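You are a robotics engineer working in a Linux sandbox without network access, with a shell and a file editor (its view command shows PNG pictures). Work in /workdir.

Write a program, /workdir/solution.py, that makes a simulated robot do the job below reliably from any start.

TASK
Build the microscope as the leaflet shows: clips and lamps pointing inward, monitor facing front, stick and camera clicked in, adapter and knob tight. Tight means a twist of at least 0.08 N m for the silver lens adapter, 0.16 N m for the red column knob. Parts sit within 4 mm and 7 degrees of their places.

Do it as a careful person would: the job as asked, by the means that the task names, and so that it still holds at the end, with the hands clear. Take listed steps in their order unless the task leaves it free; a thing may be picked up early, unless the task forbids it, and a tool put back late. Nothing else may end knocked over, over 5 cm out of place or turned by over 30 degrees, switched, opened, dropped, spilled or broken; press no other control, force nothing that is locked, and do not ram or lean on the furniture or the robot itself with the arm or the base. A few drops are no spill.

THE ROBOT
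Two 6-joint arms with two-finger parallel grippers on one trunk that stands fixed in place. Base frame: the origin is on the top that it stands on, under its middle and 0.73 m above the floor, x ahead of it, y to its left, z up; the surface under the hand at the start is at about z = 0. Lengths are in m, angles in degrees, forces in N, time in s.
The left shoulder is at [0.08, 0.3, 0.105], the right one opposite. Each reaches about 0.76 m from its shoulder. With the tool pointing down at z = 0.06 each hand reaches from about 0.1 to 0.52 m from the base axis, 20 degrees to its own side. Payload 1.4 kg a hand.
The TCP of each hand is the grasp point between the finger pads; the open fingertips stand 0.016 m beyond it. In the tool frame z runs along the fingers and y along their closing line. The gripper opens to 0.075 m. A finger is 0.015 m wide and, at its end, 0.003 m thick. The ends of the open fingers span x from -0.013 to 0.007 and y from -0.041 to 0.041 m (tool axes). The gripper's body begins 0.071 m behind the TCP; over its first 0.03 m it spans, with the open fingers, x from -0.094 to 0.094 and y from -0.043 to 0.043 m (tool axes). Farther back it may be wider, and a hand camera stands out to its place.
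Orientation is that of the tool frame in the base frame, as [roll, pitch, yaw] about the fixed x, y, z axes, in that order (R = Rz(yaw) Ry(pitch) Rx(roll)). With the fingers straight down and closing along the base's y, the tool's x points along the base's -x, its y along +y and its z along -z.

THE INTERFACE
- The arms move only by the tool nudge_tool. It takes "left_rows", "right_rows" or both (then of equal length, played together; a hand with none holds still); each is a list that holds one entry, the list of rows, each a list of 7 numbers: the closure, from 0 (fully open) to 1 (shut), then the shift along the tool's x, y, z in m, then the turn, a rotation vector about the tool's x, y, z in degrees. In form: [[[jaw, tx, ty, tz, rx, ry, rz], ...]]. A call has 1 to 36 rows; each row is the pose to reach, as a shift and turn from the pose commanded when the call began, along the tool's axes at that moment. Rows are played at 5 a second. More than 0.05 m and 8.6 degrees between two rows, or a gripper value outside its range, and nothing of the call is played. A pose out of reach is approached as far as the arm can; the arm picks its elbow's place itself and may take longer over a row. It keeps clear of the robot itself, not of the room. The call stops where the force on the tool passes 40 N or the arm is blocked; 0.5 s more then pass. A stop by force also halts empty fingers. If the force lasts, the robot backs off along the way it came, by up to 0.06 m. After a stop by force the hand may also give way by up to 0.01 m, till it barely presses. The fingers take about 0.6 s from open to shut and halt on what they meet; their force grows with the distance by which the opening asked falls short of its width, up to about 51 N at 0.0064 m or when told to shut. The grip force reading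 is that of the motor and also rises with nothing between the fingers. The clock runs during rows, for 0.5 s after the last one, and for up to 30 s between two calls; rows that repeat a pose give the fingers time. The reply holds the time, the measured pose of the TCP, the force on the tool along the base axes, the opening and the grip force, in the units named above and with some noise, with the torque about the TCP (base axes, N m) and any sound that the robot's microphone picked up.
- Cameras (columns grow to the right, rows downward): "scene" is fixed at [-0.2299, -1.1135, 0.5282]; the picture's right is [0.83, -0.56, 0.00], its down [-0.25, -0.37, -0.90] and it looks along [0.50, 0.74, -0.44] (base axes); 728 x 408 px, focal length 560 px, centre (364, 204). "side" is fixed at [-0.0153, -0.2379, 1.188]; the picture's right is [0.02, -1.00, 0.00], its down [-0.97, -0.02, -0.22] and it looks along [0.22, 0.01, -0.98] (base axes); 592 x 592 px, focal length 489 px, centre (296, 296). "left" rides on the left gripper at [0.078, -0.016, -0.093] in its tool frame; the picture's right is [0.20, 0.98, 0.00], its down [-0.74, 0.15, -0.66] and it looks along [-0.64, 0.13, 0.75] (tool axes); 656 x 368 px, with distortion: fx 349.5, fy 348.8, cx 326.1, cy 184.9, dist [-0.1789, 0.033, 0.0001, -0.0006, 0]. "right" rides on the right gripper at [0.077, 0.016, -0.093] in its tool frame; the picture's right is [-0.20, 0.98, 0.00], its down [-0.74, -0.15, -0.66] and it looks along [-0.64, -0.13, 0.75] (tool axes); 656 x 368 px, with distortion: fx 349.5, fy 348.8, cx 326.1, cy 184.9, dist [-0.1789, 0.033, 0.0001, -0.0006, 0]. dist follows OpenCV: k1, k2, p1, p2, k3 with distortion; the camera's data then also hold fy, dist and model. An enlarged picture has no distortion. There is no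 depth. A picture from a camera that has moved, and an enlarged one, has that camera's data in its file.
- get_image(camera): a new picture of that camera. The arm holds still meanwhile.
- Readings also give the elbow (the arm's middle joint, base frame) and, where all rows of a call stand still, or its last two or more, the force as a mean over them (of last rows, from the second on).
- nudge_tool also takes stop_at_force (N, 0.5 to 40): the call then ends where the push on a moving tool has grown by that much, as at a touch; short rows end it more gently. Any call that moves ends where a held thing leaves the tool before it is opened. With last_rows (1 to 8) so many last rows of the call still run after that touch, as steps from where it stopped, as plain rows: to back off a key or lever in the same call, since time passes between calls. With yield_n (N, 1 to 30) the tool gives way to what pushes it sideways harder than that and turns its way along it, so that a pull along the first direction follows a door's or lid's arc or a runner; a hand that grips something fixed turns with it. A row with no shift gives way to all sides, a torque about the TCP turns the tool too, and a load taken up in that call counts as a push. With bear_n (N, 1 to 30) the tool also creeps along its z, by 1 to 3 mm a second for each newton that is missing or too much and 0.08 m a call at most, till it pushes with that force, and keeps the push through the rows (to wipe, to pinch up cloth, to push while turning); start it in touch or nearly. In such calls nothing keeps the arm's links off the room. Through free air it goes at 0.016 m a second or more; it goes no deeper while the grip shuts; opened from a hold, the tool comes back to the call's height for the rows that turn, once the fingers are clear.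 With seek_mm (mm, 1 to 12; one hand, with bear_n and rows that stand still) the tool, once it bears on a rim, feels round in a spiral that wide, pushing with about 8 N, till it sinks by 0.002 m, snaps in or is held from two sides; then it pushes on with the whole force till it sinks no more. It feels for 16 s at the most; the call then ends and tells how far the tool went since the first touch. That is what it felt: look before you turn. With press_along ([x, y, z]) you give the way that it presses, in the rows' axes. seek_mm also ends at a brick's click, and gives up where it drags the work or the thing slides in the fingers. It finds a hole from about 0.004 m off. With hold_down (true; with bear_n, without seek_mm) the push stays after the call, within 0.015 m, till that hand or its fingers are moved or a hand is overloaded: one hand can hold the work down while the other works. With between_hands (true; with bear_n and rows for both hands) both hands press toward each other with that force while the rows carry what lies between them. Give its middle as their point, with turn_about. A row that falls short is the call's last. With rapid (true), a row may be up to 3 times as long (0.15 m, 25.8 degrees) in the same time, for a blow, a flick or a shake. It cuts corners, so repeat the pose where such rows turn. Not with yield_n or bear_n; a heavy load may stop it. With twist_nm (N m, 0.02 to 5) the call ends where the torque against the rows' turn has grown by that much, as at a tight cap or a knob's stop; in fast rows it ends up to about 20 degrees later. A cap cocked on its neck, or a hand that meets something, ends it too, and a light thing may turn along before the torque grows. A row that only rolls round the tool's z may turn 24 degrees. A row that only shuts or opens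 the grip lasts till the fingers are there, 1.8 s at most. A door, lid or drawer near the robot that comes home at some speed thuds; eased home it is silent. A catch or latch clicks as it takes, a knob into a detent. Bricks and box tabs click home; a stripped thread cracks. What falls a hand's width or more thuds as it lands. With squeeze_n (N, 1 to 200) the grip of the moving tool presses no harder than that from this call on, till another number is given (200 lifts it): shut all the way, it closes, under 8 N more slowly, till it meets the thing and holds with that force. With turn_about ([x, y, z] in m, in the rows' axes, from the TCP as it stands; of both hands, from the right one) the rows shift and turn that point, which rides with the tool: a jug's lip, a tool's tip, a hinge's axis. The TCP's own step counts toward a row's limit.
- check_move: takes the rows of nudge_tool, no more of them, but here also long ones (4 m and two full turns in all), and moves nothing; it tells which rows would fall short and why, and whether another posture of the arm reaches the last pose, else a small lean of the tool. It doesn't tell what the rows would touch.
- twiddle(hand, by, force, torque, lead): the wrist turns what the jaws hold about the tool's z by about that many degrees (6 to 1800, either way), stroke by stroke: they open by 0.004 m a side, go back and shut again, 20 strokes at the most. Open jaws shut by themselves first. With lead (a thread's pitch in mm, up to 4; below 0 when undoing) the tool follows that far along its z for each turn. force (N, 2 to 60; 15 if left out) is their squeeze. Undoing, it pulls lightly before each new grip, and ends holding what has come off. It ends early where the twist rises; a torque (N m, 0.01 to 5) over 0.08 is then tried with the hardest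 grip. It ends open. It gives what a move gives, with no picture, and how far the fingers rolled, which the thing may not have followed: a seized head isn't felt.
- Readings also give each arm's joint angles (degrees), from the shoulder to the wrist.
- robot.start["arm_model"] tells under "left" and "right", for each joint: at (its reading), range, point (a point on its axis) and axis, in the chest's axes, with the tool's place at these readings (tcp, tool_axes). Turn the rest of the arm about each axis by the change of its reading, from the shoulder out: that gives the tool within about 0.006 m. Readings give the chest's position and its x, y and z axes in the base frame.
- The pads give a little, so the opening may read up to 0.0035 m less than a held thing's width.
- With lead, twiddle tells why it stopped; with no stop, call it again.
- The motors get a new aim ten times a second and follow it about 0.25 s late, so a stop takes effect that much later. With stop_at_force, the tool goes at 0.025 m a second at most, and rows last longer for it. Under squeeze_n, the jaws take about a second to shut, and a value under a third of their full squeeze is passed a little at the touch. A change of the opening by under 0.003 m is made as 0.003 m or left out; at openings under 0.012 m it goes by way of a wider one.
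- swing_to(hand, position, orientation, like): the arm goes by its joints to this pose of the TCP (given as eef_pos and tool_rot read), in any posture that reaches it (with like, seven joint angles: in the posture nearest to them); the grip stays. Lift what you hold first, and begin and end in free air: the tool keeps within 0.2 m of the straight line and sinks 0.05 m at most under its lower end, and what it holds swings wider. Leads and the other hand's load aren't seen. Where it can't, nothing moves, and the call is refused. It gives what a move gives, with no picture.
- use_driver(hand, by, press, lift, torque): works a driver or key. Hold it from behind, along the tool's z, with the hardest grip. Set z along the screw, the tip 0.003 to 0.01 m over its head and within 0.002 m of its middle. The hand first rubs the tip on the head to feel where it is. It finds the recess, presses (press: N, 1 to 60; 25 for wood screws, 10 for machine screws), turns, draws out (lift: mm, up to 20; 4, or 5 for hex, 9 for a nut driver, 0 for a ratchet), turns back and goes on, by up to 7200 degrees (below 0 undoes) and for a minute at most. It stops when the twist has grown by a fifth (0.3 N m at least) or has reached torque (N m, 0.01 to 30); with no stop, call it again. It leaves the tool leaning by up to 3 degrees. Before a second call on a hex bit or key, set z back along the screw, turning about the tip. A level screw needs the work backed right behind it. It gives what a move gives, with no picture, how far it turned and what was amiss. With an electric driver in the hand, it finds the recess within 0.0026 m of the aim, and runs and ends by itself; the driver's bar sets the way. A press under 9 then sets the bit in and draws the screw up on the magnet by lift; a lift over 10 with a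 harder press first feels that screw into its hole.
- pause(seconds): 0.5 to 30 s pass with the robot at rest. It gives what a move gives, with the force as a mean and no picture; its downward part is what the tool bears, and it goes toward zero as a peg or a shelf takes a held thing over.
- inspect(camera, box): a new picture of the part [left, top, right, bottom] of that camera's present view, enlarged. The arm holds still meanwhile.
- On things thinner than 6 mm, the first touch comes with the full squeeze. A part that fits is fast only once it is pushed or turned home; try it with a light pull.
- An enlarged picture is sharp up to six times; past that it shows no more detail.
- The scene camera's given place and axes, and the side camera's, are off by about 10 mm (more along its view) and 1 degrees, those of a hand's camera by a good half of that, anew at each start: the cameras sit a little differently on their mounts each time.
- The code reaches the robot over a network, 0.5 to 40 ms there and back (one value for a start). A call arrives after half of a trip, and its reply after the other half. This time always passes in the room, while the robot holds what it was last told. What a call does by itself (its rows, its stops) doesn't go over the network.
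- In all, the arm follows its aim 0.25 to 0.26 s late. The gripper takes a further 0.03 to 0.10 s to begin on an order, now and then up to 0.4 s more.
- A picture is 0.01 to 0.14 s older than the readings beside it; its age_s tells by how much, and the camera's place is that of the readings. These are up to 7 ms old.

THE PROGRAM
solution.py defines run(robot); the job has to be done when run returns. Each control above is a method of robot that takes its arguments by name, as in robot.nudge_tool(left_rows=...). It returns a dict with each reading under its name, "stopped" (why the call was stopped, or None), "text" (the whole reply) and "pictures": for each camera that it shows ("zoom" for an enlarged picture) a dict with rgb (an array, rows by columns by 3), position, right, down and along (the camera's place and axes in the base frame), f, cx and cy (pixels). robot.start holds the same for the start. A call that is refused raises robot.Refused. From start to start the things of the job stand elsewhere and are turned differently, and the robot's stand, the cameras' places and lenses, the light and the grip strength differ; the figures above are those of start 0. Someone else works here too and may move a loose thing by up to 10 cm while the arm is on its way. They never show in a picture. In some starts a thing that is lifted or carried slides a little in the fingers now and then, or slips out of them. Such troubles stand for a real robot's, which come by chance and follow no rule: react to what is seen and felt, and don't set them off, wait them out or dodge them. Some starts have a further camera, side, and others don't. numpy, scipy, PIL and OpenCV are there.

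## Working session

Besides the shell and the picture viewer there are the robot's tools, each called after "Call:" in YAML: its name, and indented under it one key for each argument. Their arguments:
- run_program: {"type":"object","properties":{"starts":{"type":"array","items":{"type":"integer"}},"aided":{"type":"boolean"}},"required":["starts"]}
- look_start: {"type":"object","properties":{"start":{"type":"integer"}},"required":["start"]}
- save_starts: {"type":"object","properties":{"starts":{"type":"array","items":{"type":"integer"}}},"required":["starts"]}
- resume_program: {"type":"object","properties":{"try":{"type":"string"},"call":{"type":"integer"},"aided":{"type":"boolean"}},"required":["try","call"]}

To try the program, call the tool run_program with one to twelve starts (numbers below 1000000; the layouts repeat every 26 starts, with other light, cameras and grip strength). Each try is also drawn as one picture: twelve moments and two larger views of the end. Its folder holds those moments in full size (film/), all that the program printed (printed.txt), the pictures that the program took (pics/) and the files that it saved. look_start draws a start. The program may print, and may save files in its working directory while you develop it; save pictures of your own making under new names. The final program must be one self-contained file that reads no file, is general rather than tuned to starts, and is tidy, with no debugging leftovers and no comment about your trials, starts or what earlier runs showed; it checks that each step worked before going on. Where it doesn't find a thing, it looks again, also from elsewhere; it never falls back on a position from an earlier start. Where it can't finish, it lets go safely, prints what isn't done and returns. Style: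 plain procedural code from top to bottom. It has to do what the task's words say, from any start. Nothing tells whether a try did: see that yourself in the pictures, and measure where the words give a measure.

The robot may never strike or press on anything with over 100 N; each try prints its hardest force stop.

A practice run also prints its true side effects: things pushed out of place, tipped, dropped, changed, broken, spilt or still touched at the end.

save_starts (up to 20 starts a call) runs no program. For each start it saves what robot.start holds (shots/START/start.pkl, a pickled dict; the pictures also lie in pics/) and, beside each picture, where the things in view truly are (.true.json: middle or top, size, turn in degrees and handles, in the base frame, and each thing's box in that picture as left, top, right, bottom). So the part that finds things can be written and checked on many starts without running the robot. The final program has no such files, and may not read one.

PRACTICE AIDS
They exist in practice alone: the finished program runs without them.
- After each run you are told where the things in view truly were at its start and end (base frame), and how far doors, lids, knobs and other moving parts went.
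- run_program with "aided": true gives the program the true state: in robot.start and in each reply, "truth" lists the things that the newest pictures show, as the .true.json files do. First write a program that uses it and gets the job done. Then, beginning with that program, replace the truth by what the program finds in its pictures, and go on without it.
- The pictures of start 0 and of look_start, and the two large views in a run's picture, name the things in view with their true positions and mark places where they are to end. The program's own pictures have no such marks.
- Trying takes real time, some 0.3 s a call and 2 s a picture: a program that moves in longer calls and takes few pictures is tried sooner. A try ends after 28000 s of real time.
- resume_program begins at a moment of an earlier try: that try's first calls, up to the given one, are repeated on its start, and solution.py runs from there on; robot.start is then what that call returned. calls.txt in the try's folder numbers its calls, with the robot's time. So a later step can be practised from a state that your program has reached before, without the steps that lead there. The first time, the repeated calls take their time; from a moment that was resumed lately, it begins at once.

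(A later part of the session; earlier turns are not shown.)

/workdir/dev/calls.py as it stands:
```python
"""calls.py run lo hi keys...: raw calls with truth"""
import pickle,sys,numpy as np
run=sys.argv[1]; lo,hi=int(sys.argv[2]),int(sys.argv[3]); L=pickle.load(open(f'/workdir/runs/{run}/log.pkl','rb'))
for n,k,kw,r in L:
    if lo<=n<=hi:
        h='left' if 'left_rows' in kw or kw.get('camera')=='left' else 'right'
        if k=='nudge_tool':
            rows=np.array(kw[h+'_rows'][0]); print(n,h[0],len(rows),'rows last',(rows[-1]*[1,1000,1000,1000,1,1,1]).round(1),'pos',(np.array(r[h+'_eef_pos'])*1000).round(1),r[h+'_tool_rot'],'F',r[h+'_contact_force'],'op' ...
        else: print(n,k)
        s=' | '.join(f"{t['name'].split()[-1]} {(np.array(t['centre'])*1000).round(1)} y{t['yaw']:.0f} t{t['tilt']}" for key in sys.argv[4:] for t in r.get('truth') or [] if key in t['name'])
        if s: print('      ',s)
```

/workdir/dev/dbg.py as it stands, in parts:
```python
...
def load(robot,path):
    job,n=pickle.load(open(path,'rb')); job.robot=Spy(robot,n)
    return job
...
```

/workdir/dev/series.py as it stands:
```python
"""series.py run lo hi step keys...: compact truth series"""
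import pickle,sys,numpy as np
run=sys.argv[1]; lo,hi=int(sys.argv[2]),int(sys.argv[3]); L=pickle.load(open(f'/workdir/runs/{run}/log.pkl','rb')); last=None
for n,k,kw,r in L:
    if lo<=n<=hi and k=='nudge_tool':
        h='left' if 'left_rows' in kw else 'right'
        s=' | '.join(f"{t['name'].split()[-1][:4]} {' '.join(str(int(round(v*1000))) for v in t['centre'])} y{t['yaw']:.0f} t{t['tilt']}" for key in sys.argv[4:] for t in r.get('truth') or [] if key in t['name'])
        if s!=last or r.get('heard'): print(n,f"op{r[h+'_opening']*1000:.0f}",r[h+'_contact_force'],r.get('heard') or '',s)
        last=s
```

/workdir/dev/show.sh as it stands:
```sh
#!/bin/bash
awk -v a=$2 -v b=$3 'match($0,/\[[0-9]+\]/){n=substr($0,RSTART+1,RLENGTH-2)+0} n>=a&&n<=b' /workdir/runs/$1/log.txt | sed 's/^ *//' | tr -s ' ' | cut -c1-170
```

```bash
cd /workdir; dev/show.sh 028_start4 188 270 | grep -v "^\[[0-9]*\] [rl] " | head -70; python3 - <<'E'
import pickle
L=pickle.load(open('/workdir/runs/028_start4/log.pkl','rb'))
for n,k,kw,r in L:
    if 'reach' in r['text']:
        print(n,{a:b for a,b in r.items() if a not in('truth','text') and not a.startswith(('left','right','chest'))}, [l for l in r['text'].split('\n') if 'reach' in l]); break
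print(r['text'])
E
```

```text
[188] to -1.5 [ 0.1 1.7 0.4 0.6 0.8 -1.3] [0.0, 0.5, 4.2]
[189] slide_home True [-0.7 1.2 0.3 0.8 0.9 -1.3]
[194] on parent second clip [ 0.1 -0.2 0.2 0.4 0.3 0.9]
[194] GAP second clip 0.2 err=[-0.1 0.9 -0. ] tilt=[0. 0.] yaw=-1.6
===== stick 398.0 464
[194] saved before3
[194] PLAN stick 0.06 r+48
[204] load True [-0.3 -0. -1.1 -0. 0.7 0. ]
[204] close_on r tool [ 299. -128. 40.23] q [ 54. -10. 50. -65. 42. 56.] F [-1.0, -0.1, 1.4] M [-0.07, 0.01, -0.01] open 8.1 t 410.5
[206] load True [-0.3 -0.1 -1.3 0. 1.1 -0. ]
[206] saved held3
[208] load True [-0.6 -0. -1.1 0. 0.2 -0. ]
[212] load True [-0.5 -0.2 -1.4 0. 0. -0. ]
[215] wiped [-0.7 1. 7.2 -0.2 0.2 -0.9] [1.3, -1.0, 0.2] q [ 16. -39. 68. -75. 12. 11.]
[216] engage True [-2.2 1.2 -4. -0.2 0.3 -1.1]
[217] press 10 r tool [ 306.8 -257.69 42.3 ] q [ 17. -38. 68. -75. 13. 12.] F [2.5, -1.8, 9.6] M [-0.04, -0.04, 0.06] open 8.1 t 426.5
[218] right hand out of reach, approached as far as the arm can: row 2 (row 2: the arm would meet the robot's body; short by 0.005 m and 1.0 degrees)
[218] press 14 r tool [ 305.89 -257.73 41.56] q [ 17. -38. 68. -74. 13. 12.] F [1.6, -0.4, 10.4] M [-0.1, -0.05, 0.01] open 8.1 t 427.4
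[219] right hand out of reach, approached as far as the arm can: row 1 (row 1: the arm would meet the robot's body; short by 0.01 m and 2.0 degrees)
[219] press 18 r tool [ 305.89 -257.74 41.46] q [ 17. -38. 68. -74. 13. 12.] F [2.0, 0.0, 10.6] M [-0.06, -0.01, 0.04] open 8.1 t 428.2
[220] right hand out of reach, approached as far as the arm can: row 1 (row 1: the arm would meet the robot's body; short by 0.01 m and 2.0 degrees)
[220] press 22 r tool [ 305.89 -257.74 41.46] q [ 17. -38. 68. -74. 13. 12.] F [1.5, 0.8, 10.2] M [-0.05, -0.03, 0.0] open 8.1 t 428.9
[221] right hand out of reach, approached as far as the arm can: row 1 (row 1: the arm would meet the robot's body; short by 0.01 m and 2.0 degrees)
[221] press 26 r tool [ 305.89 -257.74 41.46] q [ 17. -38. 68. -74. 13. 12.] F [1.0, 0.1, 10.6] M [-0.06, -0.05, -0.01] open 8.1 t 429.7
[222] right hand out of reach, approached as far as the arm can: row 1 (row 1: the arm would meet the robot's body; short by 0.009 m and 2.0 degrees)
[222] press 30 r tool [ 305.89 -257.74 41.46] q [ 17. -38. 68. -74. 13. 12.] F [1.1, 0.0, 10.8] M [-0.06, -0.05, 0.04] open 8.1 t 430.4
[223] right hand out of reach, approached as far as the arm can: row 1 (row 1: the arm would meet the robot's body; short by 0.011 m and 2.0 degrees)
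[223] press 34 r tool [ 305.89 -257.74 41.46] q [ 17. -38. 68. -74. 13. 12.] F [0.7, -1.1, 11.3] M [-0.07, -0.08, 0.01] open 8.1 t 431.1
[223] click_in False
[225] to 15.0 [107.3 27.8 162.2 10.2 -49.3 -1.5] [-1.3, 0.6, -4.2]
[226] load True [ 2.5 -0.2 -1.7 -0. 1. -0.1]
[235] load True [ 2.3 -0. -1.6 -0. 0.8 -0. ]
[238] wiped [-0.5 0.2 8.3 0.4 0.2 -0.9] [0.0, -1.1, -1.1] q [ 15. -39. 68. -75. 12. 11.]
[239] engage True [-1.7 -0.3 -4.2 0.7 0.7 -1.2]
[240] press 10 r tool [ 310.1 -259.48 46.35] q [ 15. -39. 68. -75. 11. 11.] F [3.1, 1.7, 9.3] M [0.0, -0.03, 0.04] open 8.1 t 463.6
[241] right hand out of reach, approached as far as the arm can: row 4 (row 4: the arm would meet the robot's body; short by 0.007 m and 1.0 degrees)
[241] press 14 r tool [ 308.51 -259.88 42.33] q [ 15. -38. 69. -75. 11. 11.] F [2.1, -0.1, 10.6] M [-0.06, -0.02, -0.04] open 8.1 t 465.0
[242] right hand out of reach, approached as far as the arm can: row 1 (row 1: the arm would meet the robot's body; short by 0.012 m and 2.0 degrees)
[242] press 18 r tool [ 308.41 -259.88 42.33] q [ 15. -38. 69. -75. 11. 11.] F [2.3, 0.6, 11.8] M [-0.04, -0.03, 0.0] open 8.1 t 465.7
[243] right hand out of reach, approached as far as the arm can: row 1 (row 1: the arm would meet the robot's body; short by 0.01 m and 2.0 degrees)
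[243] press 22 r tool [ 308.41 -259.86 42.32] q [ 15. -38. 69. -75. 11. 11.] F [2.1, 1.5, 11.4] M [-0.06, 0.0, -0.05] open 8.1 t 466.4
[244] right hand out of reach, approached as far as the arm can: row 1 (row 1: the arm would meet the robot's body; short by 0.01 m and 2.0 degrees)
[244] press 26 r tool [ 308.41 -259.86 42.32] q [ 15. -38. 69. -75. 11. 11.] F [2.3, 0.7, 11.3] M [-0.02, 0.0, -0.01] open 8.1 t 467.2
[245] right hand out of reach, approached as far as the arm can: row 1 (row 1: the arm would meet the robot's body; short by 0.01 m and 2.0 degrees)
[245] press 30 r tool [ 308.41 -259.86 42.32] q [ 15. -38. 69. -75. 11. 11.] F [2.3, 1.7, 11.9] M [-0.07, -0.02, -0.04] open 8.1 t 467.9
[246] right hand out of reach, approached as far as the arm can: row 1 (row 1: the arm would meet the robot's body; short by 0.01 m and 2.0 degrees)
[246] press 34 r tool [ 308.41 -259.86 42.32] q [ 15. -38. 69. -75. 11. 11.] F [2.0, 0.8, 11.3] M [-0.08, 0.0, 0.01] open 8.1 t 468.6
[246] click_in False
[248] to 15.0 [106. 21. 159. 10.4 -48.4 -1.4] [-0.7, 1.1, 1.3]
[249] load True [ 2.4 -0.4 -2. 0. 0.9 -0.1]
[254] load True [ 2.3 0.2 -1.6 -0.1 1. 0. ]
[255] clear_view left ('stick', 'base') 0.3
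[259] on parent stick [-1. 0.7 -0.2 -0.1 0.6 0.1]
[265] wiped [-0.3 -0.4 9.7 -0. 0. -0.9] [0.0, -1.9, 1.3] q [ 16. -40. 68. -76. 12. 11.]
[266] engage True [-1.1 -0.8 -2.1 0.1 0.4 -1.2]
[267] press 10 r tool [ 309.87 -258.25 45.67] q [ 16. -39. 69. -76. 12. 11.] F [2.2, 0.1, 8.1] M [0.0, -0.03, 0.04] open 8.1 t 520.6
[268] right hand out of reach, approached as far as the arm can: row 4 (row 4: the arm would meet the robot's body; short by 0.006 m and 1.0 degrees) heard: snap
[268] press 14 r tool [ 307.91 -258.85 38.84] q [ 16. -39. 70. -77. 12. 11.] F [4.0, 0.4, 9.5] M [-0.1, -0.14, -0.01] open 8.1 t 521.9
[268] click_in True
218 {'stopped': None, 'time_s': 427.4} ["right hand out of reach, approached as far as the arm can: row 2 (row 2: the arm would meet the robot's body; short by 0.005 m and 1.0 degrees)"]
time_s: 427.4
left_eef_pos: [0.1787, 0.6194, 0.3228]
left_tool_rot: [176.6, 63.1, -114.2]
left_contact_force: [0.5, 0.0, -0.4]
left_wrist_torque: [0.05, -0.03, -0.03]
left_opening: 0.0
left_gripper_force: 40.4
left_joint angles: [-69.2, -21.3, 0.0, 96.7, 41.4, 90.3, -1.6]
left_elbow: [0.0329, 0.229, 0.3508]
right_eef_pos: [0.3052, -0.2543, 0.0525]
right_tool_rot: [175.5, 49.3, 172.8]
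right_contact_force: [1.6, -0.4, 10.4]
right_wrist_torque: [-0.1, -0.05, 0.01]
right_opening: 0.0081
right_gripper_force: 56.4
right_joint angles: [16.9, -38.3, 0.0, 157.9, 12.4, 103.7, 15.9]
right_elbow: [-0.078, -0.3419, 0.3119]
right hand out of reach, approached as far as the arm can: row 2 (row 2: the arm would meet the robot's body; short by 0.005 m and 1.0 degrees)
right joints allow a turn about the tool's z of: [90.0, -140.0]
chest position: [0.0001, 0.0002, 0.105]
chest axes: [[1.0, 0.0, 0.0001], [0.0, 1.0, -0.0001], [-0.0001, 0.0001, 1.0]]
```

```bash
cd /workdir; dev/show.sh 028_start4 597 652 | cut -c1-130 | grep -v press; python3 dev/series.py 028_start4 598 656 adapter camera | cut -c1-150
```

```text
[598] r camera 0.79 d=[-0.1 -0.1 -0. -0.1 -0.1 0. ] err=[0.6 1. 2.2] tilt=[ 0.8 -0.9] yaw=0.0
[598] load True [ 0.7 -0.2 -0.7 -0.1 0. 0. ]
[598] saved held10
[600] r camera 0.80 d=[ 0.2 -0.4 -0. 0.1 -0.2 -0. ] err=[1.1 0.7 0.6] tilt=[-1.4 0.5] yaw=0.0
[600] load True [ 0.3 0.1 -0.4 -0.2 0.2 0.1]
[601] r adapter 0.64 d=[ 0.5 -0.2 1.7 0.2 0.1 0. ] err=[-0.1 1. 2.2] tilt=[-1.6 0.1] yaw=0.0
[603] wiped [-3.2 1.8 6.3 0.4 0.2 -0.7] [-2.2, -0.9, 0.3] q [ -8. -34. 21. -12. -3. -7.]
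[606] wiped [-3. 1. 6. 0.7 0.4 -0.8] [-2.0, 1.1, 0.9] q [ -9. -33. 21. -12. -4. -8.]
[607] engage True [-3.6 0.7 -3.6 0.7 0.7 -0.8]
[614] click_in False
[616] to 14.0 [-5.6 0.3 12. 1.4 1. -0.1] [-1.5, 2.2, -3.3]
[617] r camera 0.79 d=[ 0. -0.8 -0.4 -1.8 0.2 -0. ] err=[1.7 0.2 1. ] tilt=[-2.4 -0.9] yaw=0.0
[617] load True [ 0.2 0.1 0. 0.1 -1.7 -0.1]
[618] r adapter 0.70 d=[-1.6 -0.3 1.6 0.1 0.1 -0.1] err=[ 0.1 -0.1 2.1] tilt=[-1.7 0.1] yaw=0.0
[622] r camera 0.79 d=[ 0.1 0.2 0.5 -0. 0.1 -0. ] err=[1.8 0.8 1.2] tilt=[-1.9 -0. ] yaw=0.0
[622] load True [ 0.2 0.2 -0.5 0.1 -1.7 -0.1]
[623] r adapter 0.63 d=[-0.8 -0.6 1.2 -0.1 -0. -0. ] err=[0.4 0.7 1.7] tilt=[-1.9 -0. ] yaw=0.0
[625] wiped [-6.6 0.2 8.7 -0. 1.3 -0.8] [-1.0, -1.2, -1.8] q [ -9. -31. 19. -10. -3. -8.]
[628] wiped [-4.4 0.5 7.2 -0.3 1. -0.8] [-0.5, -0.8, 0.0] q [ -9. -32. 20. -10. -3. -8.]
[631] wiped [-6.4 1.6 6.9 -0. 0.9 -0.9] [-1.6, -1.7, 1.7] q [ -9. -32. 20. -10. -3. -8.]
[633] engage False [-6.6 1.2 -2. -0.2 1. -0.9]
[635] to 14.0 [-7.6 3.7 14.2 -0.6 1.1 -0.4] [-0.3, -1.3, -4.8]
[636] r camera 0.78 d=[ 0.1 -0.1 0. -0. 0.2 -0. ] err=[1.5 0.4 1.1] tilt=[-0.9 0.6] yaw=0.0
[636] load True [ 0.1 0.2 -0.5 0.1 -1.7 -0.1]
[637] r adapter 0.63 d=[-0.2 -0.8 0.7 -0.2 0.1 -0. ] err=[0.6 0.3 1.2] tilt=[-2. 0.1] yaw=0.0
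[641] r camera 0.78 d=[ 0.1 0.2 0. -0. 0.1 -0. ] err=[1.6 1. 0.5] tilt=[-1.9 0.3] yaw=0.0
[641] load True [ 0.2 0.2 -0.6 0.1 -1.8 -0. ]
[642] r adapter 0.65 d=[ 0.4 -0.1 1.6 0.2 0.1 0. ] err=[-0.1 0.9 2.1] tilt=[-1.6 0.1] yaw=0.0
[642] clear_view left ('camera', 'adapter') 0.44
[645] l adapter 0.53 d=[-1.1 1.7 -0.3 0. 0. -0.2] err=[-1.9 -0.6 0.1] tilt=[-1.8 0. ] yaw=0.0
[646] l camera 0.66 d=[-0. 1.5 0.2 0.2 0. -0. ] err=[-1.6 -0.1 0.3] tilt=[-1.7 0.4] yaw=0.0
[646] on parent camera [-0. 1.5 0.2 0.2 0. -0. ]
[651] wiped [-1.6 1.4 6.8 0.2 0.4 -1.3] [0.5, -1.7, -1.2] q [ -9. -31. 20. -12. -3. -7.]
[652] engage True [-2.5 0.8 -4. 0. 1. -1.2]
599 op41 [2.0, -1.5, 2.8]  adap 239 -320 164 y-125 t2 | came 236 -319 202 y-32 t2
602 op41 [0.7, 1.0, 1.8]  adap 239 -320 164 y-125 t2 | came 236 -319 197 y-31 t2
603 op41 [-2.2, -0.9, 0.3]  adap 239 -320 164 y-125 t2 | came 234 -317 196 y-32 t2
604 op41 [0.6, -1.4, 5.2]  adap 239 -320 164 y-125 t2 | came 234 -317 196 y-32 t1
606 op41 [-2.0, 1.1, 0.9]  adap 239 -320 164 y-124 t2 | came 234 -318 196 y-32 t2
607 op41 [0.3, 2.0, 4.9]  adap 239 -321 164 y-124 t2 | came 234 -318 196 y-32 t2
608 op41 [-0.2, -0.5, 6.0]  adap 239 -321 163 y-124 t2 | came 234 -318 196 y-32 t2
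610 op41 [0.2, 0.6, 15.9]  adap 238 -321 163 y-125 t2 | came 234 -318 195 y-32 t2
612 op41 [-0.5, -0.5, 24.7]  adap 238 -321 162 y-124 t3 | came 233 -318 195 y-32 t2
613 op41 [-0.5, 3.2, 27.8]  adap 238 -321 162 y-124 t3 | came 233 -319 195 y-32 t3
614 op41 [-0.9, 0.9, 30.8]  adap 238 -321 162 y-124 t3 | came 233 -318 194 y-32 t3
615 op41 [-0.5, 1.6, 7.6]  adap 239 -321 163 y-124 t2 | came 233 -319 196 y-31 t4
616 op41 [-1.5, 2.2, -3.3]  adap 239 -321 164 y-125 t2 | came 232 -319 201 y-31 t3
619 op41 [-1.3, -0.5, -3.4]  adap 239 -321 164 y-125 t2 | came 236 -321 199 y-31 t2
620 op41 [-1.1, -0.2, -3.6]  adap 239 -321 164 y-125 t2 | came 236 -321 201 y-31 t2
621 op41 [-0.2, -0.6, -3.7]  adap 239 -321 164 y-125 t2 | came 237 -322 202 y-31 t2
624 op41 [0.4, -2.2, 0.8]  adap 239 -321 164 y-125 t2 | came 237 -321 199 y-31 t2
625 op41 [-1.0, -1.2, -1.8]  adap 239 -321 164 y-124 t2 | came 231 -321 198 y-32 t1
626 op41 [-0.1, -0.2, 3.7]  adap 239 -321 164 y-124 t2 | came 231 -320 196 y-32 t1
628 op41 [-0.5, -0.8, 0.0]  adap 239 -320 164 y-124 t2 | came 234 -320 196 y-32 t1
629 op41 [-0.2, 1.3, 5.1]  adap 239 -320 164 y-124 t2 | came 233 -319 196 y-32 t1
630 op41 [-1.8, -0.7, -1.3]  adap 239 -320 164 y-124 t2 | came 234 -319 196 y-32 t1
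631 op41 [-1.6, -1.7, 1.7]  adap 239 -320 164 y-124 t2 | came 231 -319 196 y-32 t1
635 op41 [-0.3, -1.3, -4.8]  adap 239 -320 164 y-124 t2 | came 230 -317 203 y-32 t1
638 op41 [0.5, 1.0, 2.0]  adap 239 -320 164 y-124 t2 | came 237 -319 203 y-31 t2
639 op41 [1.0, 0.6, 2.1]  adap 239 -320 164 y-124 t2 | came 236 -321 200 y-31 t2
640 op41 [-0.2, -0.2, -0.9]  adap 239 -320 164 y-124 t2 | came 237 -321 201 y-31 t2
649 op41 [0.2, -0.5, -0.1]  adap 239 -320 164 y-124 t2 | came 238 -320 199 y-31 t2
650 op41 [2.0, 0.9, 2.7]  adap 239 -320 164 y-124 t2 | came 237 -319 196 y-31 t2
651 op41 [0.5, -1.7, -1.2]  adap 239 -319 164 y-123 t2 | came 237 -319 194 y-32 t2
652 op41 [1.0, -1.8, 2.0]  adap 238 -319 164 y-123 t2 | came 237 -319 193 y-32 t1
653 op41 [1.0, -1.8, 7.4]  adap 239 -320 164 y-123 t2 | came 238 -319 190 y-32 t0
654 op41 [1.8, -1.0, 10.4]  adap 239 -320 163 y-123 t2 | came 238 -319 189 y-32 t0
655 op41 [-0.1, 0.2, 13.0]  adap 238 -320 163 y-123 t2 | came 238 -319 188 y-32 t0
656 op41 [-0.6, 1.1, 17.9] snap adap 238 -320 163 y-123 t2 | came 238 -320 187 y-32 t1
```

```bash
cd /workdir; dev/show.sh 028_start1 213 275 | cut -c1-150 | head -60; python3 dev/series.py 028_start1 218 262 stick lamp | cut -c1-170 | head -30
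```

```text
[214] l stick 0.57 d=[-0.4 2.7 0.5 -0. -0. -0.4] err=[ 0.7 1. -0.5] tilt=[-0.1 0. ] yaw=-0.5
[216] l stick 0.66 d=[-1.2 -0.3 -0.1 -0. -0. 4.7] err=[-0.4 0.4 -0.6] tilt=[-0.1 0. ] yaw=4.2
[219] l stick 0.31 d=[-1.1 0.1 0.4 0. 0.3 -0. ] err=[-0.6 -1.4 -0.2] tilt=[0.1 0.4] yaw=-0.7
[219] l stick 0.37 d=[-4.6 0.2 0.6 0. 3.5 -0. ] err=[-4. -2.4 0. ] tilt=[3.1 1.4] yaw=-0.8
[219] load True [ 0.4 0.1 -1. -0. 0.3 0. ]
[219] close_on l tool [313.19 397. 40.6 ] q [ 24. -29. 67. -85. 4. 4.] F [-1.2, 0.8, 1.0] M [-0.02, 0.03, -0.08] open 8.1 t 426.3
[221] l stick 0.39 d=[ 0. 0.2 -0.2 0. 0.1 -0. ] err=[-1.1 -0.6 -0.3] tilt=[1.6 1.2] yaw=-0.8
[221] l stick 0.39 d=[-0.1 0.2 -0.2 0. 0.9 -0. ] err=[-1.3 -0.6 -0.4] tilt=[2.4 1.4] yaw=-0.8
[221] load True [ 0.5 0.2 -0.8 0. 0.4 0. ]
[221] saved held3
[223] l stick 0.33 d=[ 0. 0.2 0.3 0. 0. -0. ] err=[-1. -0.1 -0.4] tilt=[-0.7 -1. ] yaw=-1.0
[223] l stick 0.43 d=[ 0.9 0.2 1. 0. -6.3 -0. ] err=[-0.1 -0.1 0.2] tilt=[-7. -1.2] yaw=-1.1
[223] load True [-0. 0.2 -0. -0. -0. 0. ]
[224] l base 0.37 d=[-0.4 0.1 -0.6 0.2 0.2 -0.1] 
[232] l stick 0.43 d=[-1.5 0.2 -0. 0. 0.1 -0. ] err=[-3.5 -2.8 -2.4] tilt=[-0.7 -0.8] yaw=-0.8
[232] l stick 0.43 d=[-1.6 0.1 -0. 0. 0.1 -0. ] err=[-3.6 -2.8 -2.4] tilt=[-0.7 -0.8] yaw=-0.8
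[232] load True [ 1.1 0.2 -0.9 -0. 0.1 0. ]
[233] l base 0.29 d=[-0.4 -2.4 -1. -0.2 0.1 -0.2] 
[241] l stick 0.39 d=[-0.2 0.1 -0.1 0. 0. -0. ] err=[-4.5 -1.9 -4. ] tilt=[-0.9 2.7] yaw=-0.4
[241] l stick 0.39 d=[-0.2 0.1 -0.1 0. 0. -0. ] err=[-4.5 -1.9 -4. ] tilt=[-0.9 2.7] yaw=-0.4
[241] load True [ 1.3 0.1 -1. -0. 0.1 0. ]
[242] l base 0.30 d=[-0.3 -1.7 -0.3 -0.1 0.1 -0.2] 
[250] l stick 0.44 d=[ 0.3 0.1 0.2 0. -0. -0. ] err=[-5.8 3.1 -3.7] tilt=[-0.6 1.2] yaw=0.4
[250] l stick 0.44 d=[ 0.3 0.1 0.2 0. -0. -0. ] err=[-5.8 3.1 -3.7] tilt=[-0.6 1.2] yaw=0.4
[250] load True [ 1. 0.1 -0.9 -0. 0. 0. ]
[251] l base 0.37 d=[ 1.3 2.4 -0.6 0. 0. 0.3] 
[260] left hand out of reach, approached as far as the arm can: row 3 (row 3: the arm would meet the robot's body; short by 0.006 m and 1.0 degrees)
[260] wiped [-0.2 -2.2 14.1 -0.9 0. 0.1] [-2.1, -10.8, 13.2] q [-17. -29. 59. -71. -11. -14.]
[261] left hand out of reach, approached as far as the arm can: row 1 (row 1: the arm would meet the robot's body; short by 0.008 m and 2.0 degrees)
[263] wiped [ 1.2 19.1 17.4 4.5 -0.4 1.7] [1.2, -7.6, 11.3] q [-16. -29. 59. -70. -15. -11.]
[264] left hand out of reach, approached as far as the arm can: row 4 (row 4: the arm would meet the robot's body; short by 0.007 m and 2.0 degrees)
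[266] wiped [-0.4 27.6 18. 6.4 -0.3 2.5] [1.2, -2.2, 9.0] q [-16. -29. 59. -69. -17. -10.]
[267] left hand out of reach, approached as far as the arm can: row 4 (row 4: the arm would meet the robot's body; short by 0.009 m and 2.0 degrees)
[268] engage False [ 0.5 29.8 7. 7. -0.4 2.6]
[270] to 15.0 [ 3.6 40.8 19. 10.2 -1.4 3.9] [-2.4, -5.6, 9.4]
[271] l stick 0.46 d=[-0.4 0.2 -0.1 0. 0. -0. ] err=[-3.1 5.2 -0.7] tilt=[ -1. -10.2] yaw=0.0
[271] l stick 0.46 d=[-0.8 0.2 -0.1 0.1 0.1 -0. ] err=[-3.4 5.1 -0.7] tilt=[ -1. -10.2] yaw=0.0
[271] load True [ 1.4 0.2 -1.1 -0. 0.1 0.1]
[272] l base 0.26 d=[ 1.4 1.8 -0.1 0.1 -0. 0.2] 
218 op8 [-1.2, 0.8, 1.0]  stic 319 400 31 y-71 t1 | lamp 301 517 51 y12 t0 | lamp 315 459 51 y13 t0 | hold 305 456 9 y-76 t0
220 op8 [1.0, 0.6, -2.9]  stic 314 397 52 y-71 t3 | lamp 286 516 54 y16 t8 | lamp 304 460 63 y17 t8 | hold 295 451 21 y-72 t8
222 op8 [2.0, 0.9, 2.6]  stic 321 250 55 y-88 t1 | lamp 328 372 62 y0 t6 | lamp 329 313 68 y1 t6 | hold 319 308 26 y-88 t6
225 op8 [-3.9, 1.4, -0.9]  stic 323 247 52 y-89 t5 | lamp 325 366 71 y2 t0 | lamp 328 307 71 y3 t0 | hold 318 306 29 y-87 t0
227 op8 [-5.8, 3.3, 7.0]  stic 323 247 52 y-89 t5 | lamp 325 366 71 y2 t0 | lamp 328 306 71 y3 t0 | hold 318 306 29 y-87 t0
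228 op8 [-5.1, 4.4, 6.2]  stic 323 247 52 y-89 t6 | lamp 325 366 71 y2 t0 | lamp 328 306 71 y3 t0 | hold 318 306 29 y-87 t0
229 op8 [-4.3, 5.2, 10.1]  stic 323 246 52 y-89 t6 | lamp 325 365 71 y2 t0 | lamp 329 305 71 y3 t0 | hold 318 304 29 y-87 t0
234 op8 [-4.9, 6.1, 13.8]  stic 324 246 52 y-89 t6 | lamp 325 365 71 y2 t0 | lamp 329 305 71 y3 t0 | hold 318 304 29 y-86 t0
235 op8 [-3.7, 8.2, 14.4]  stic 324 245 52 y-89 t6 | lamp 325 364 71 y2 t0 | lamp 329 305 71 y3 t0 | hold 318 304 29 y-86 t0
236 op8 [-5.1, 9.1, 15.0]  stic 324 245 52 y-89 t5 | lamp 325 364 71 y2 t0 | lamp 328 305 71 y3 t0 | hold 318 304 29 y-86 t0
237 op8 [-3.8, 8.9, 15.3]  stic 324 245 52 y-89 t5 | lamp 324 364 71 y2 t0 | lamp 328 305 71 y3 t0 | hold 318 304 29 y-86 t0
238 op8 [-5.1, 9.5, 13.9]  stic 324 245 52 y-89 t5 | lamp 324 364 71 y2 t0 | lamp 328 304 71 y4 t0 | hold 318 303 29 y-86 t0
239 op8 [-5.3, 5.6, 10.8]  stic 326 231 52 y-91 t5 | lamp 327 348 71 y2 t0 | lamp 331 289 71 y3 t0 | hold 321 288 29 y-86 t0
240 op8 [-3.0, 6.0, 9.8]  stic 326 230 52 y-91 t5 | lamp 327 348 71 y2 t0 | lamp 331 289 71 y3 t0 | hold 321 288 29 y-86 t0
243 op8 [-0.6, 3.5, 7.0]  stic 326 230 52 y-91 t6 | lamp 327 348 71 y2 t0 | lamp 331 289 71 y3 t0 | hold 321 288 29 y-86 t0
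245 op8 [1.4, -0.4, 8.0]  stic 326 230 52 y-91 t6 | lamp 328 348 71 y2 t0 | lamp 331 289 71 y3 t0 | hold 321 288 29 y-86 t0
246 op8 [0.8, -0.3, 6.7]  stic 326 230 52 y-91 t5 | lamp 328 348 71 y2 t0 | lamp 331 289 71 y3 t0 | hold 321 288 29 y-86 t0
247 op8 [2.0, 0.2, 6.1]  stic 326 230 52 y-91 t5 | lamp 328 348 71 y2 t0 | lamp 332 289 71 y3 t0 | hold 321 288 29 y-86 t0
248 op8 [2.2, -2.8, 6.5]  stic 326 231 52 y-91 t5 | lamp 328 348 71 y1 t0 | lamp 332 289 71 y3 t0 | hold 321 288 29 y-87 t0
249 op8 [1.8, -2.0, 7.1]  stic 326 231 52 y-91 t5 | lamp 329 349 71 y1 t0 | lamp 332 289 71 y2 t0 | hold 321 288 29 y-87 t0
252 op8 [2.8, -4.0, 7.1]  stic 323 234 52 y-91 t6 | lamp 332 351 71 y-2 t0 | lamp 332 291 71 y0 t0 | hold 321 291 29 y-90 t0
254 op8 [-0.9, -7.0, 12.0]  stic 323 234 52 y-91 t6 | lamp 332 351 71 y-2 t0 | lamp 332 291 71 y-1 t0 | hold 322 291 29 y-90 t0
255 op8 [1.1, -8.8, 12.2]  stic 323 234 52 y-91 t6 | lamp 332 351 71 y-2 t0 | lamp 332 292 71 y-1 t0 | hold 322 291 29 y-90 t0
256 op8 [1.0, -8.6, 12.5]  stic 323 236 52 y-91 t6 | lamp 333 352 71 y-3 t0 | lamp 332 293 71 y-2 t0 | hold 322 293 29 y-91 t0
258 op8 [-1.8, -6.2, 13.4]  stic 323 236 52 y-90 t6 | lamp 334 352 71 y-3 t0 | lamp 332 293 71 y-2 t0 | hold 322 293 29 y-91 t0
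259 op8 [-3.8, -12.3, 16.3]  stic 323 236 52 y-91 t5 | lamp 334 352 71 y-3 t0 | lamp 333 293 71 y-2 t0 | hold 322 293 29 y-91 t0
260 op8 [-2.1, -10.8, 13.2]  stic 323 236 52 y-90 t6 | lamp 334 353 71 y-3 t0 | lamp 333 293 71 y-2 t0 | hold 322 293 29 y-91 t0
261 op8 [-0.4, -11.0, 12.4]  stic 323 237 52 y-90 t6 | lamp 334 353 71 y-4 t0 | lamp 333 293 71 y-2 t0 | hold 322 293 29 y-91 t0
262 op8 [-5.7, -5.5, 10.9]  stic 324 247 52 y-89 t5 | lamp 333 364 71 y-3 t0 | lamp 333 305 71 y-1 t0 | hold 323 305 29 y-90 t0
```

```bash
cd /workdir; python3 dev/calls.py 028_start1 198 210 clip | cut -c1-200; dev/show.sh 028_start1 195 212 | cut -c1-160
```

```text
198 l 1 rows last [ 1.  -2.2  1.1 -1.  -0.2 -0.2  0.7] pos [235.8 136.2  59.5] [-178.4, 19.1, 92.3] F [0.3, -1.2, 0.8] op 0.0139   t 400.1
       clip [240. 213.  37.] y-91 t0 | clip [240. 146.  48.] y90 t0
199 l 1 rows last [ 1.  -3.3  1.6 -3.8 -0.7 -0.8  0.6] pos [236.5 135.1  60.2] [-178.8, 19.3, 92.0] F [2.7, -1.5, 0.3] op 0.0139   t 401.0
       clip [240. 213.  37.] y-91 t0 | clip [240. 145.  49.] y90 t0
200 inspect
       clip [240. 213.  37.] y-91 t0 | clip [240. 145.  49.] y90 t0
201 inspect
       clip [240. 213.  37.] y-91 t0 | clip [240. 145.  49.] y90 t0
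202 l 3 rows last [ 1.   5.5 -2.3  7.2  0.8  0.1 -0.5] pos [236.3 136.   55.1] [-179.0, 19.5, 91.7] F [0.3, -0.2, 1.0] op 0.0139   t 402.5
       clip [240. 213.  37.] y-91 t0 | clip [240. 146.  44.] y90 t1
203 l 18 rows last [ 1.   3.2 -3.6  3.1  1.6  1.3  0.8] pos [235.6 136.5  50. ] [-178.7, 19.2, 90.6] F [-2.8, 2.7, -2.4] op 0.0136   t 406.6
       clip [240. 213.  37.] y-91 t0 | clip [240. 147.  38.] y89 t0
204 l 4 rows last [ 1.   8.8 -5.   7.9  1.3  1.6 -0.5] pos [235.5 136.5  48.3] [-178.4, 18.8, 90.5] F [2.7, -0.2, 5.8] op 0.0139   t 407.9
       clip [240. 213.  37.] y-91 t0 | clip [240. 147.  37.] y89 t0
205 l 1 rows last [ 1.  -6.7  7.1 -0.7 -1.7 -1.5  0.6] pos [235.8 136.3  48.4] [-178.4, 18.8, 90.6] F [1.3, 0.3, 6.4] op 0.0139   t 408.9
       clip [240. 213.  37.] y-91 t0 | clip [240. 147.  37.] y89 t0
206 l 4 rows last [ 1.   5.8 -4.5  2.4  1.2  1.3 -0.5] pos [235.8 136.7  48.1] [-178.4, 18.8, 90.6] F [-1.3, 0.9, 5.4] op 0.0139   t 410.2
       clip [240. 213.  37.] y-91 t0 | clip [240. 146.  37.] y89 t0
207 l 4 rows last [ 1.  -4.2  2.9 -4.4 -0.9 -0.8  0.3] pos [236.2 136.9  48.4] [-178.4, 18.8, 90.7] F [-0.8, -0.9, 3.8] op 0.0139   t 411.5
       clip [240. 213.  37.] y-91 t0 | clip [240. 146.  37.] y89 t0
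208 l 3 rows last [0.7 0.  0.  0.  0.  0.  0. ] pos [233.3 137.1  48.3] [-177.7, 18.8, 90.9] F [-0.8, -0.5, 3.3] op 0.0246   t 412.8
       clip [240. 213.  37.] y-91 t0 | clip [240. 146.  37.] y89 t0
209 l 4 rows last [  0.7  -4.4  -0.  -40.8  -0.2  -1.2   0.3] pos [232.2 149.4  78.1] [-177.2, 18.0, 90.7] F [0.0, -0.8, -1.0] op 0.0249   t 414.1
       clip [240. 213.  37.] y-91 t0 | clip [235. 146.  37.] y112 t0
210 inspect
       clip [240. 213.  37.] y-91 t0 | clip [235. 146.  37.] y112 t0
[195] l second clip 0.69 d=[ 0.1 0.1 -0.4 0.1 1.1 0.1] err=[-1.1 0. 0.8] tilt=[-0.3 1. ] yaw=-0.6
[195] l second clip 0.68 d=[-1. -0. -0.9 0. 2.2 0. ] err=[-0.9 -1.1 0.2] tilt=[-0.4 2.1] yaw=-0.7
[195] load True [ 0.3 -0.1 -1.8 0.1 -0.1 -0.1]
[196] l base 0.48 d=[-0.7 -0.5 -0.5 -0. 0.1 -0. ] 
[200] l second clip 0.70 d=[-0.1 0.2 0.6 0.1 -0.1 0.2] err=[-0.7 0.4 0.5] tilt=[ 0. -0.2] yaw=0.0
[200] l second clip 0.70 d=[-0.1 0.2 0.6 0.1 -0.1 0.2] err=[-0.7 0.4 0.5] tilt=[ 0. -0.2] yaw=0.0
[200] load True [-0. -0.2 -2.4 0. 0. -0.2]
[201] l base 0.49 d=[-0.4 -0.3 0.4 -0.1 0. -0. ] 
[203] wiped [-1. 1. 1.9 0.4 0.1 -1.4] [-2.8, 2.7, -2.4] q [-40. -9. 40. -42. 14. 50.]
[204] engage True [-1.2 1.1 -9.8 0.7 0.4 -1.6]
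[205] to -1.5 [-0.9 0.9 0.3 0.7 0.4 -1.5] [1.3, 0.3, 6.4]
[206] slide_home True [-0.9 1.3 -0. 0.7 0.4 -1.5]
[210] l base 0.55 d=[ 0.2 0.4 -0.2 -0.1 0.1 0.1] 
[211] l second clip 0.46 d=[-0.3 0.2 0. -0.1 -0. -0. ] err=[ 0.7 -0.8 -0. ] tilt=[0.1 0.1] yaw=-21.9
[211] l second clip 0.48 d=[-0.6 0.2 -0.2 -0. 0.1 -1.6] err=[ 0.7 -1. -0.2] tilt=[0.1 0.2] yaw=-23.4
[211] on parent second clip [-0.3 0.2 0. -0.1 -0. -0. ]
[211] GAP second clip 0.14 err=[ 0.5 -0.8 -0. ] tilt=[0. 0.] yaw=-22.0
===== stick 414.1 462
[211] saved before3
[211] PLAN stick 0.06 l+48
```

```bash
cd /workdir; grep -n -A14 "no free way" runs/028_start4/log.txt | cut -c1-200 | head -40; grep -n -B3 -A16 ">>" runs/028_start5/log.txt | cut -c1-200 | sed -n 1,200p | grep -v "^.*File\|^--" | tail -70
```

```text
311:[362] >> Fitting the focus arm: no free way was found.
312-  File "/workdir/dev/micro.py", line 1764, in carry_out
313-    take(plan)
314-    ~~~~^^^^^^
315-  File "/workdir/dev/micro.py", line 1502, in take
316-    come_in(arm, name, plan.place, twisted(plan.grip, plan.twist), plan.width + WIDER + abs(plan.twist))
317-    ~~~~~~~^^^^^^^^^^^^^^^^^^^^^^^^^^^^^^^^^^^^^^^^^^^^^^^^^^^^^^^^^^^^^^^^^^^^^^^^^^^^^^^^^^^^^^^^^^^^^
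318-  File "/workdir/dev/micro.py", line 1457, in come_in
319-    travel(arm, joints[0 if usable.all() else 1 if usable[1:].all() else 2])
320-    ~~~~~~^^^^^^^^^^^^^^^^^^^^^^^^^^^^^^^^^^^^^^^^^^^^^^^^^^^^^^^^^^^^^^^^^^
321-  File "/workdir/dev/micro.py", line 650, in travel
322-    corners = [arm.joints] + route(arm, goal)
323-                             ~~~~~^^^^^^^^^^^
324-  File "/workdir/dev/micro.py", line 646, in route
325:    raise Trouble("no free way was found")
326-
327-   [362] - l tool [172.18 615.12 313.18] q [ 71. -22.   8. -48.   0.   0.] F [-0.6, 0.5, 0.0] M [-0.02, 0.02, 0.0] open 0.0 t 660.3
328-   [362] - r tool [ 297.63 -317.29   90.37] q [-10. -57.  69. -68.  -8.  -5.] F [0.3, -0.1, -1.4] M [-0.04, -0.05, -0.06] open 53.3 t 660.3
329-[362] saved trouble362
330-arm [ 176. -510.   14.] yaw -84.0 tilt 0
331-   [365]  right hand out of reach, approached as far as the arm can: row 3 (row 3: the arm would meet the robot's body; short by 0.009 m and 0.0 degrees)
332-[372] found again focus arm [ 226. -504.    1.    0.   -0.    7.] err=[0.6 1.3 0.9] tilt=[-0. -0.] yaw=0.5
333-   [372] PLAN focus arm 0.05 r+42
334-   [375] r focus arm 0.49 d=[ 0.1 -1.4 -0.3 -0.3  0.4  0.1] err=[ 0.8 -0.1  0.6] tilt=[0.3 0.3] yaw=0.6
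335-   [377] r focus arm 0.63 d=[ 0.4  0.6 -0.2  0.  -0.1  0. ] err=[1.2 0.6 0.4] tilt=[0.2 0.3] yaw=0.7
336-   [383] r focus arm 0.64 d=[ 0.9 -0.1  1.   0.4  1.   0.4] err=[ 3.3 -0.6  0.5] tilt=[ 1.1 -0.1] yaw=0.0
337-   [383] r focus arm 0.64 d=[0.8 0.1 1.  0.4 1.  0. ] err=[ 3.1 -0.4  0.5] tilt=[ 1.1 -0.1] yaw=-0.3
338-   [383] load True [-1.5 -0.2 -0.  -0.5  1.  -0. ]
339-   [383] close_on r tool [ 216.65 -504.69   18.39] q [-73.  -6.  48. -52. -40. -76.] F [0.6, -0.2, 0.3] M [0.04, -0.04, 0.04] open 37.5 t 701.7
591-[623] saved trouble623
592-bracket [ 550. -421.   11.] yaw -94.0 tilt 0
593-   [624] PLAN bracket inf l+102
594:[624] >> Fitting the bracket: no grasp leads the bracket to its seat.
596-    return install(job, step)
598-    arm = fetch(job, step)
600-    carry_out(plan)
601-    ~~~~~~~~~^^^^^^
603-    def g(*a,**k): f(*a,**k); return f0(*a,**k)
604-                                     ~~^^^^^^^^
606-    raise Trouble(f"no grasp leads the {plan.name} to its seat")
607-
608-   [624] - l tool [189.36 614.79 319.01] q [ 69. -22.   8. -48.  -0.  -0.] F [0.2, -0.2, 0.5] M [0.01, -0.03, -0.01] open 0.0 t 1088.3
609-   [624] - r tool [ 453.71 -170.05  206.09] q [ 42.  28.  -6. -16.  67. -89.] F [-0.9, -3.7, 1.0] M [0.1, 0.01, 0.03] open 0.0 t 1088.3
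610-[624] saved trouble624
611-bracket [ 550. -421.   11.] yaw -94.0 tilt 0
612-   [625] PLAN bracket inf l+102
613:[625] >> Fitting the bracket: no grasp leads the bracket to its seat.
615-    return install(job, step)
617-    arm = fetch(job, step)
619-    carry_out(plan)
620-    ~~~~~~~~~^^^^^^
622-    def g(*a,**k): f(*a,**k); return f0(*a,**k)
623-                                     ~~^^^^^^^^
625-    raise Trouble(f"no grasp leads the {plan.name} to its seat")
626-
627-   [625] - l tool [189.36 614.79 319.01] q [ 69. -22.   8. -48.  -0.  -0.] F [0.2, -0.2, 0.5] M [0.01, -0.03, -0.01] open 0.0 t 1088.3
628-   [625] - r tool [ 453.71 -170.05  206.09] q [ 42.  28.  -6. -16.  67. -89.] F [-0.9, -3.7, 1.0] M [0.1, 0.01, 0.03] open 0.0 t 1088.3
629-[625] saved trouble625
630-bracket [ 550. -421.   11.] yaw -94.0 tilt 0
631-   [626] PLAN bracket inf l+102
632:[626] >> Fitting the bracket: no grasp leads the bracket to its seat.
634-    return install(job, step)
636-    arm = fetch(job, step)
638-    carry_out(plan)
639-    ~~~~~~~~~^^^^^^
641-    def g(*a,**k): f(*a,**k); return f0(*a,**k)
642-                                     ~~^^^^^^^^
644-    raise Trouble(f"no grasp leads the {plan.name} to its seat")
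645-
646-   [626] - l tool [189.36 614.79 319.01] q [ 69. -22.   8. -48.  -0.  -0.] F [0.2, -0.2, 0.5] M [0.01, -0.03, -0.01] open 0.0 t 1088.3
647-   [626] - r tool [ 453.71 -170.05  206.09] q [ 42.  28.  -6. -16.  67. -89.] F [-0.9, -3.7, 1.0] M [0.1, 0.01, 0.03] open 0.0 t 1088.3
648-[626] saved trouble626
649-bracket [ 550. -421.   11.] yaw -94.0 tilt 0
650-   [627] PLAN bracket inf l+102
651:[627] >> Fitting the bracket: no grasp leads the bracket to its seat.
653-    return install(job, step)
655-    arm = fetch(job, step)
657-    carry_out(plan)
658-    ~~~~~~~~~^^^^^^
660-    def g(*a,**k): f(*a,**k); return f0(*a,**k)
661-                                     ~~^^^^^^^^
663-    raise Trouble(f"no grasp leads the {plan.name} to its seat")
664-
665-   [627] - l tool [189.36 614.79 319.01] q [ 69. -22.   8. -48.  -0.  -0.] F [0.2, -0.2, 0.5] M [0.01, -0.03, -0.01] open 0.0 t 1088.3
666-   [627] - r tool [ 453.71 -170.05  206.09] q [ 42.  28.  -6. -16.  67. -89.] F [-0.9, -3.7, 1.0] M [0.1, 0.01, 0.03] open 0.0 t 1088.3
667-[627] saved trouble627
668-bracket [ 550. -421.   11.] yaw -94.0 tilt 0
669:[628] >> Stopped: the bracket could not be fitted. Not fitted: bracket, knob, monitor.
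671-    persist(job, step)
672-    ~~~~~~~^^^^^^^^^^^
674-    def g(*a,**k): f(*a,**k); return f0(*a,**k)
675-                                     ~~^^^^^^^^
677-    raise Trouble(f"the {step.kind} could not be fitted")
678-
679-   [628] - l tool [189.36 614.79 319.01] q [ 69. -22.   8. -48.  -0.  -0.] F [0.2, -0.2, 0.5] M [0.01, -0.03, -0.01] open 0.0 t 1088.3
680-   [628] - r tool [ 453.71 -170.05  206.09] q [ 42.  28.  -6. -16.  67. -89.] F [-0.9, -3.7, 1.0] M [0.1, 0.01, 0.03] open 0.0 t 1088.3
681-[628] saved trouble628
682-bracket [ 550. -421.   11.] yaw -94.0 tilt 0
683-real s 1726 in calls 1389 cpu 306 MB 559
```

```bash
cd /workdir; dev/show.sh 028_start5 593 623 | grep -v "File\|~~\|\^^" | cut -c1-170 | head -50; python3 dev/series.py 028_start5 594 622 bracket | cut -c1-150; cat dev/lay.py | head -40
```

```text
[593] r short sleeve 0.40 d=[-0. -0.3 -0.1 -0.1 -0. -0.4] err=[-4.2 -0. -0.7] tilt=[0. 0.1] yaw=-0.3
[593] r short sleeve 0.48 d=[ 0.2 -0.5 1.8 -0.4 0.5 -0.7] err=[-4. -0.2 1.2] tilt=[0.6 0.3] yaw=-0.7
[593] on parent short sleeve [-0. -0.3 -0.1 -0.1 -0. -0.4]
[593] GAP short sleeve 0.11 err=[-4.1 -0.4 -0.4] tilt=[0. 0.] yaw=0.0
===== bracket 1026.9 1396
[593] saved before12
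[593] PLAN bracket 1.55 r-6>l+72
[597] r bracket 0.62 d=[ 2.2 1.5 -1.8 -0.1 -0.3 -0.3] err=[-0.7 -1.6 -1.6] tilt=[0.2 0.2] yaw=0.2
[599] r bracket 0.56 d=[ 0.1 -0.2 0.1 -0.1 -0.1 0.1] err=[-0.9 -1.8 -1.6] tilt=[0.4 0.3] yaw=0.3
[608] r bracket 0.53 d=[-0.5 0.4 0.8 -0. 0.4 -0.3] err=[-0.3 -1.9 -1.5] tilt=[ 0.7 -0.2] yaw=-0.1
[608] r bracket 0.53 d=[-0.6 0.4 0.8 -0. 0.4 -0.3] err=[-0.3 -1.9 -1.5] tilt=[ 0.7 -0.2] yaw=-0.1
[608] load True [-0.4 0.1 -0.3 -0. -0.4 0.3]
[608] close_on r tool [ 545.64 -448.17 17.11] q [-10. 61. -50. -10. 7. -98.] F [3.5, -1.0, 1.9] M [-0.02, 0.11, -0.04] open 23.5 t 1071.2
[610] r bracket 0.58 d=[-0.2 0.4 -0.5 0. -0.1 -0.3] err=[-0.9 -1.2 -1.1] tilt=[ 2.6 -0.4] yaw=0.3
[610] r bracket 0.58 d=[-0.2 0.4 -0.5 0. -0.1 -0.3] err=[-0.9 -1.1 -1.1] tilt=[ 2.6 -0.4] yaw=0.3
[610] load True [-0.7 0.1 -0.1 -0. -0.2 0.3]
[611] stopped in row 5 (right hand): the held thing left the tool stopped in row 5 (right hand): the held thing left the tool; the commanded pose is now the measured one
[611] >> Fitting the bracket: the arm met something on its way.
hand_over(plan.arm, plan.move)
carry(giver, move.place)
travel(arm, joints_for(arm, place @ inv(arm.load.pose)))
play_freely(arm, np.vstack([joint_line(arm, a, b) for a, b in zip(corners, corners[1:])] + [goal]))
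raise Trouble("the arm met something on its way")

[611] - l tool [189.56 614.79 319.02] q [ 69. -22. 8. -48. -0. -0.] F [0.0, -0.9, 0.5] M [-0.03, 0.01, 0.0] open 0.0 t 1075.6
[611] bracket r tool [ 553.53 -458.78 135.02] q [-12. 52. -58. -6. 3. -95.] F [-0.3, -0.3, 0.3] M [0.04, -0.06, 0.03] open 0.0 t 1075.6
[611] saved trouble611
bracket [ 550. -421. 11.] yaw -94.0 tilt 0
[621] found again bracket [ 554. -357. -1. 0. -0. -94.] err=[-1. -0.4 -0.8] tilt=[-0.1 -0. ] yaw=-0.0
[621] PLAN bracket inf l+102
[621] >> Fitting the bracket: no grasp leads the bracket to its seat.
return install(job, step)
arm = fetch(job, step)
carry_out(plan)
def g(*a,**k): f(*a,**k); return f0(*a,**k)
raise Trouble(f"no grasp leads the {plan.name} to its seat")

[621] - l tool [189.36 614.79 319.01] q [ 69. -22. 8. -48. -0. -0.] F [0.2, -0.2, 0.5] M [0.01, -0.03, -0.01] open 0.0 t 1088.3
[621] - r tool [ 453.71 -170.05 206.09] q [ 42. 28. -6. -16. 67. -89.] F [-0.9, -3.7, 1.0] M [0.1, 0.01, 0.03] open 0.0 t 1088.3
[621] saved trouble621
bracket [ 550. -421. 11.] yaw -94.0 tilt 0
[622] PLAN bracket inf l+102
[622] >> Fitting the bracket: no grasp leads the bracket to its seat.
return install(job, step)
arm = fetch(job, step)
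carry_out(plan)
def g(*a,**k): f(*a,**k); return f0(*a,**k)
raise Trouble(f"no grasp leads the {plan.name} to its seat")

[622] - l tool [189.36 614.79 319.01] q [ 69. -22. 8. -48. -0. -0.] F [0.2, -0.2, 0.5] M [0.01, -0.03, -0.01] open 0.0 t 1088.3
594 op40 [-0.2, -0.1, -1.0]  brac 548 -409 11 y-92 t0
607 op24 [3.5, -1.0, 1.9]  brac 547 -409 11 y-92 t0
609 op24 [6.2, -0.5, -0.7]  brac 540 -408 23 y-92 t2
611 op0 [-0.3, -0.3, 0.3]  brac 550 -421 11 y-94 t0
from dbg import *
import json,glob
from fake import Fake
def layout(s):
    truth=[]
    for f in glob.glob(f'/workdir/shots/{s}/pics/*.true.json'):
        T=json.load(open(f)); truth+=T if isinstance(T,list) else T['things']
    out={}
    for k,(nm,dy,off) in TRUE.items():
        c=[]
        for t in truth:
            if t['name']==nm:
                T=pose(t['centre'],(t['yaw']+dy)*DEG*UP)@at(*off)
                if all(np.linalg.norm(T[:3,3]-U[:3,3])>0.01 for U in c): c.append(T)
        for T,pre in zip(c,('first ','second ') if k in('clip','lamp') else ('',)): out[pre+k]=T
    return out
if __name__=='__main__':
    L0=layout(0); B0=np.array([0.2659,-0.321])
    for s in range(26):
        L=layout(s); d=np.array([L[k][:2,3]-L0[k][:2,3] for k in L if k in L0 and 'clip' not in k and 'lamp' not in k])
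        print(s,len(L),((B0+np.median(d,0))*1000).round(),(np.abs(d-np.median(d,0)).max(0)*1000).round(),[k for k in L0 if k not in L], {k:round(vec(L[k])[5]) for k in ('stick','first lamp','monitor','bracket','focus arm') if k in L})
```

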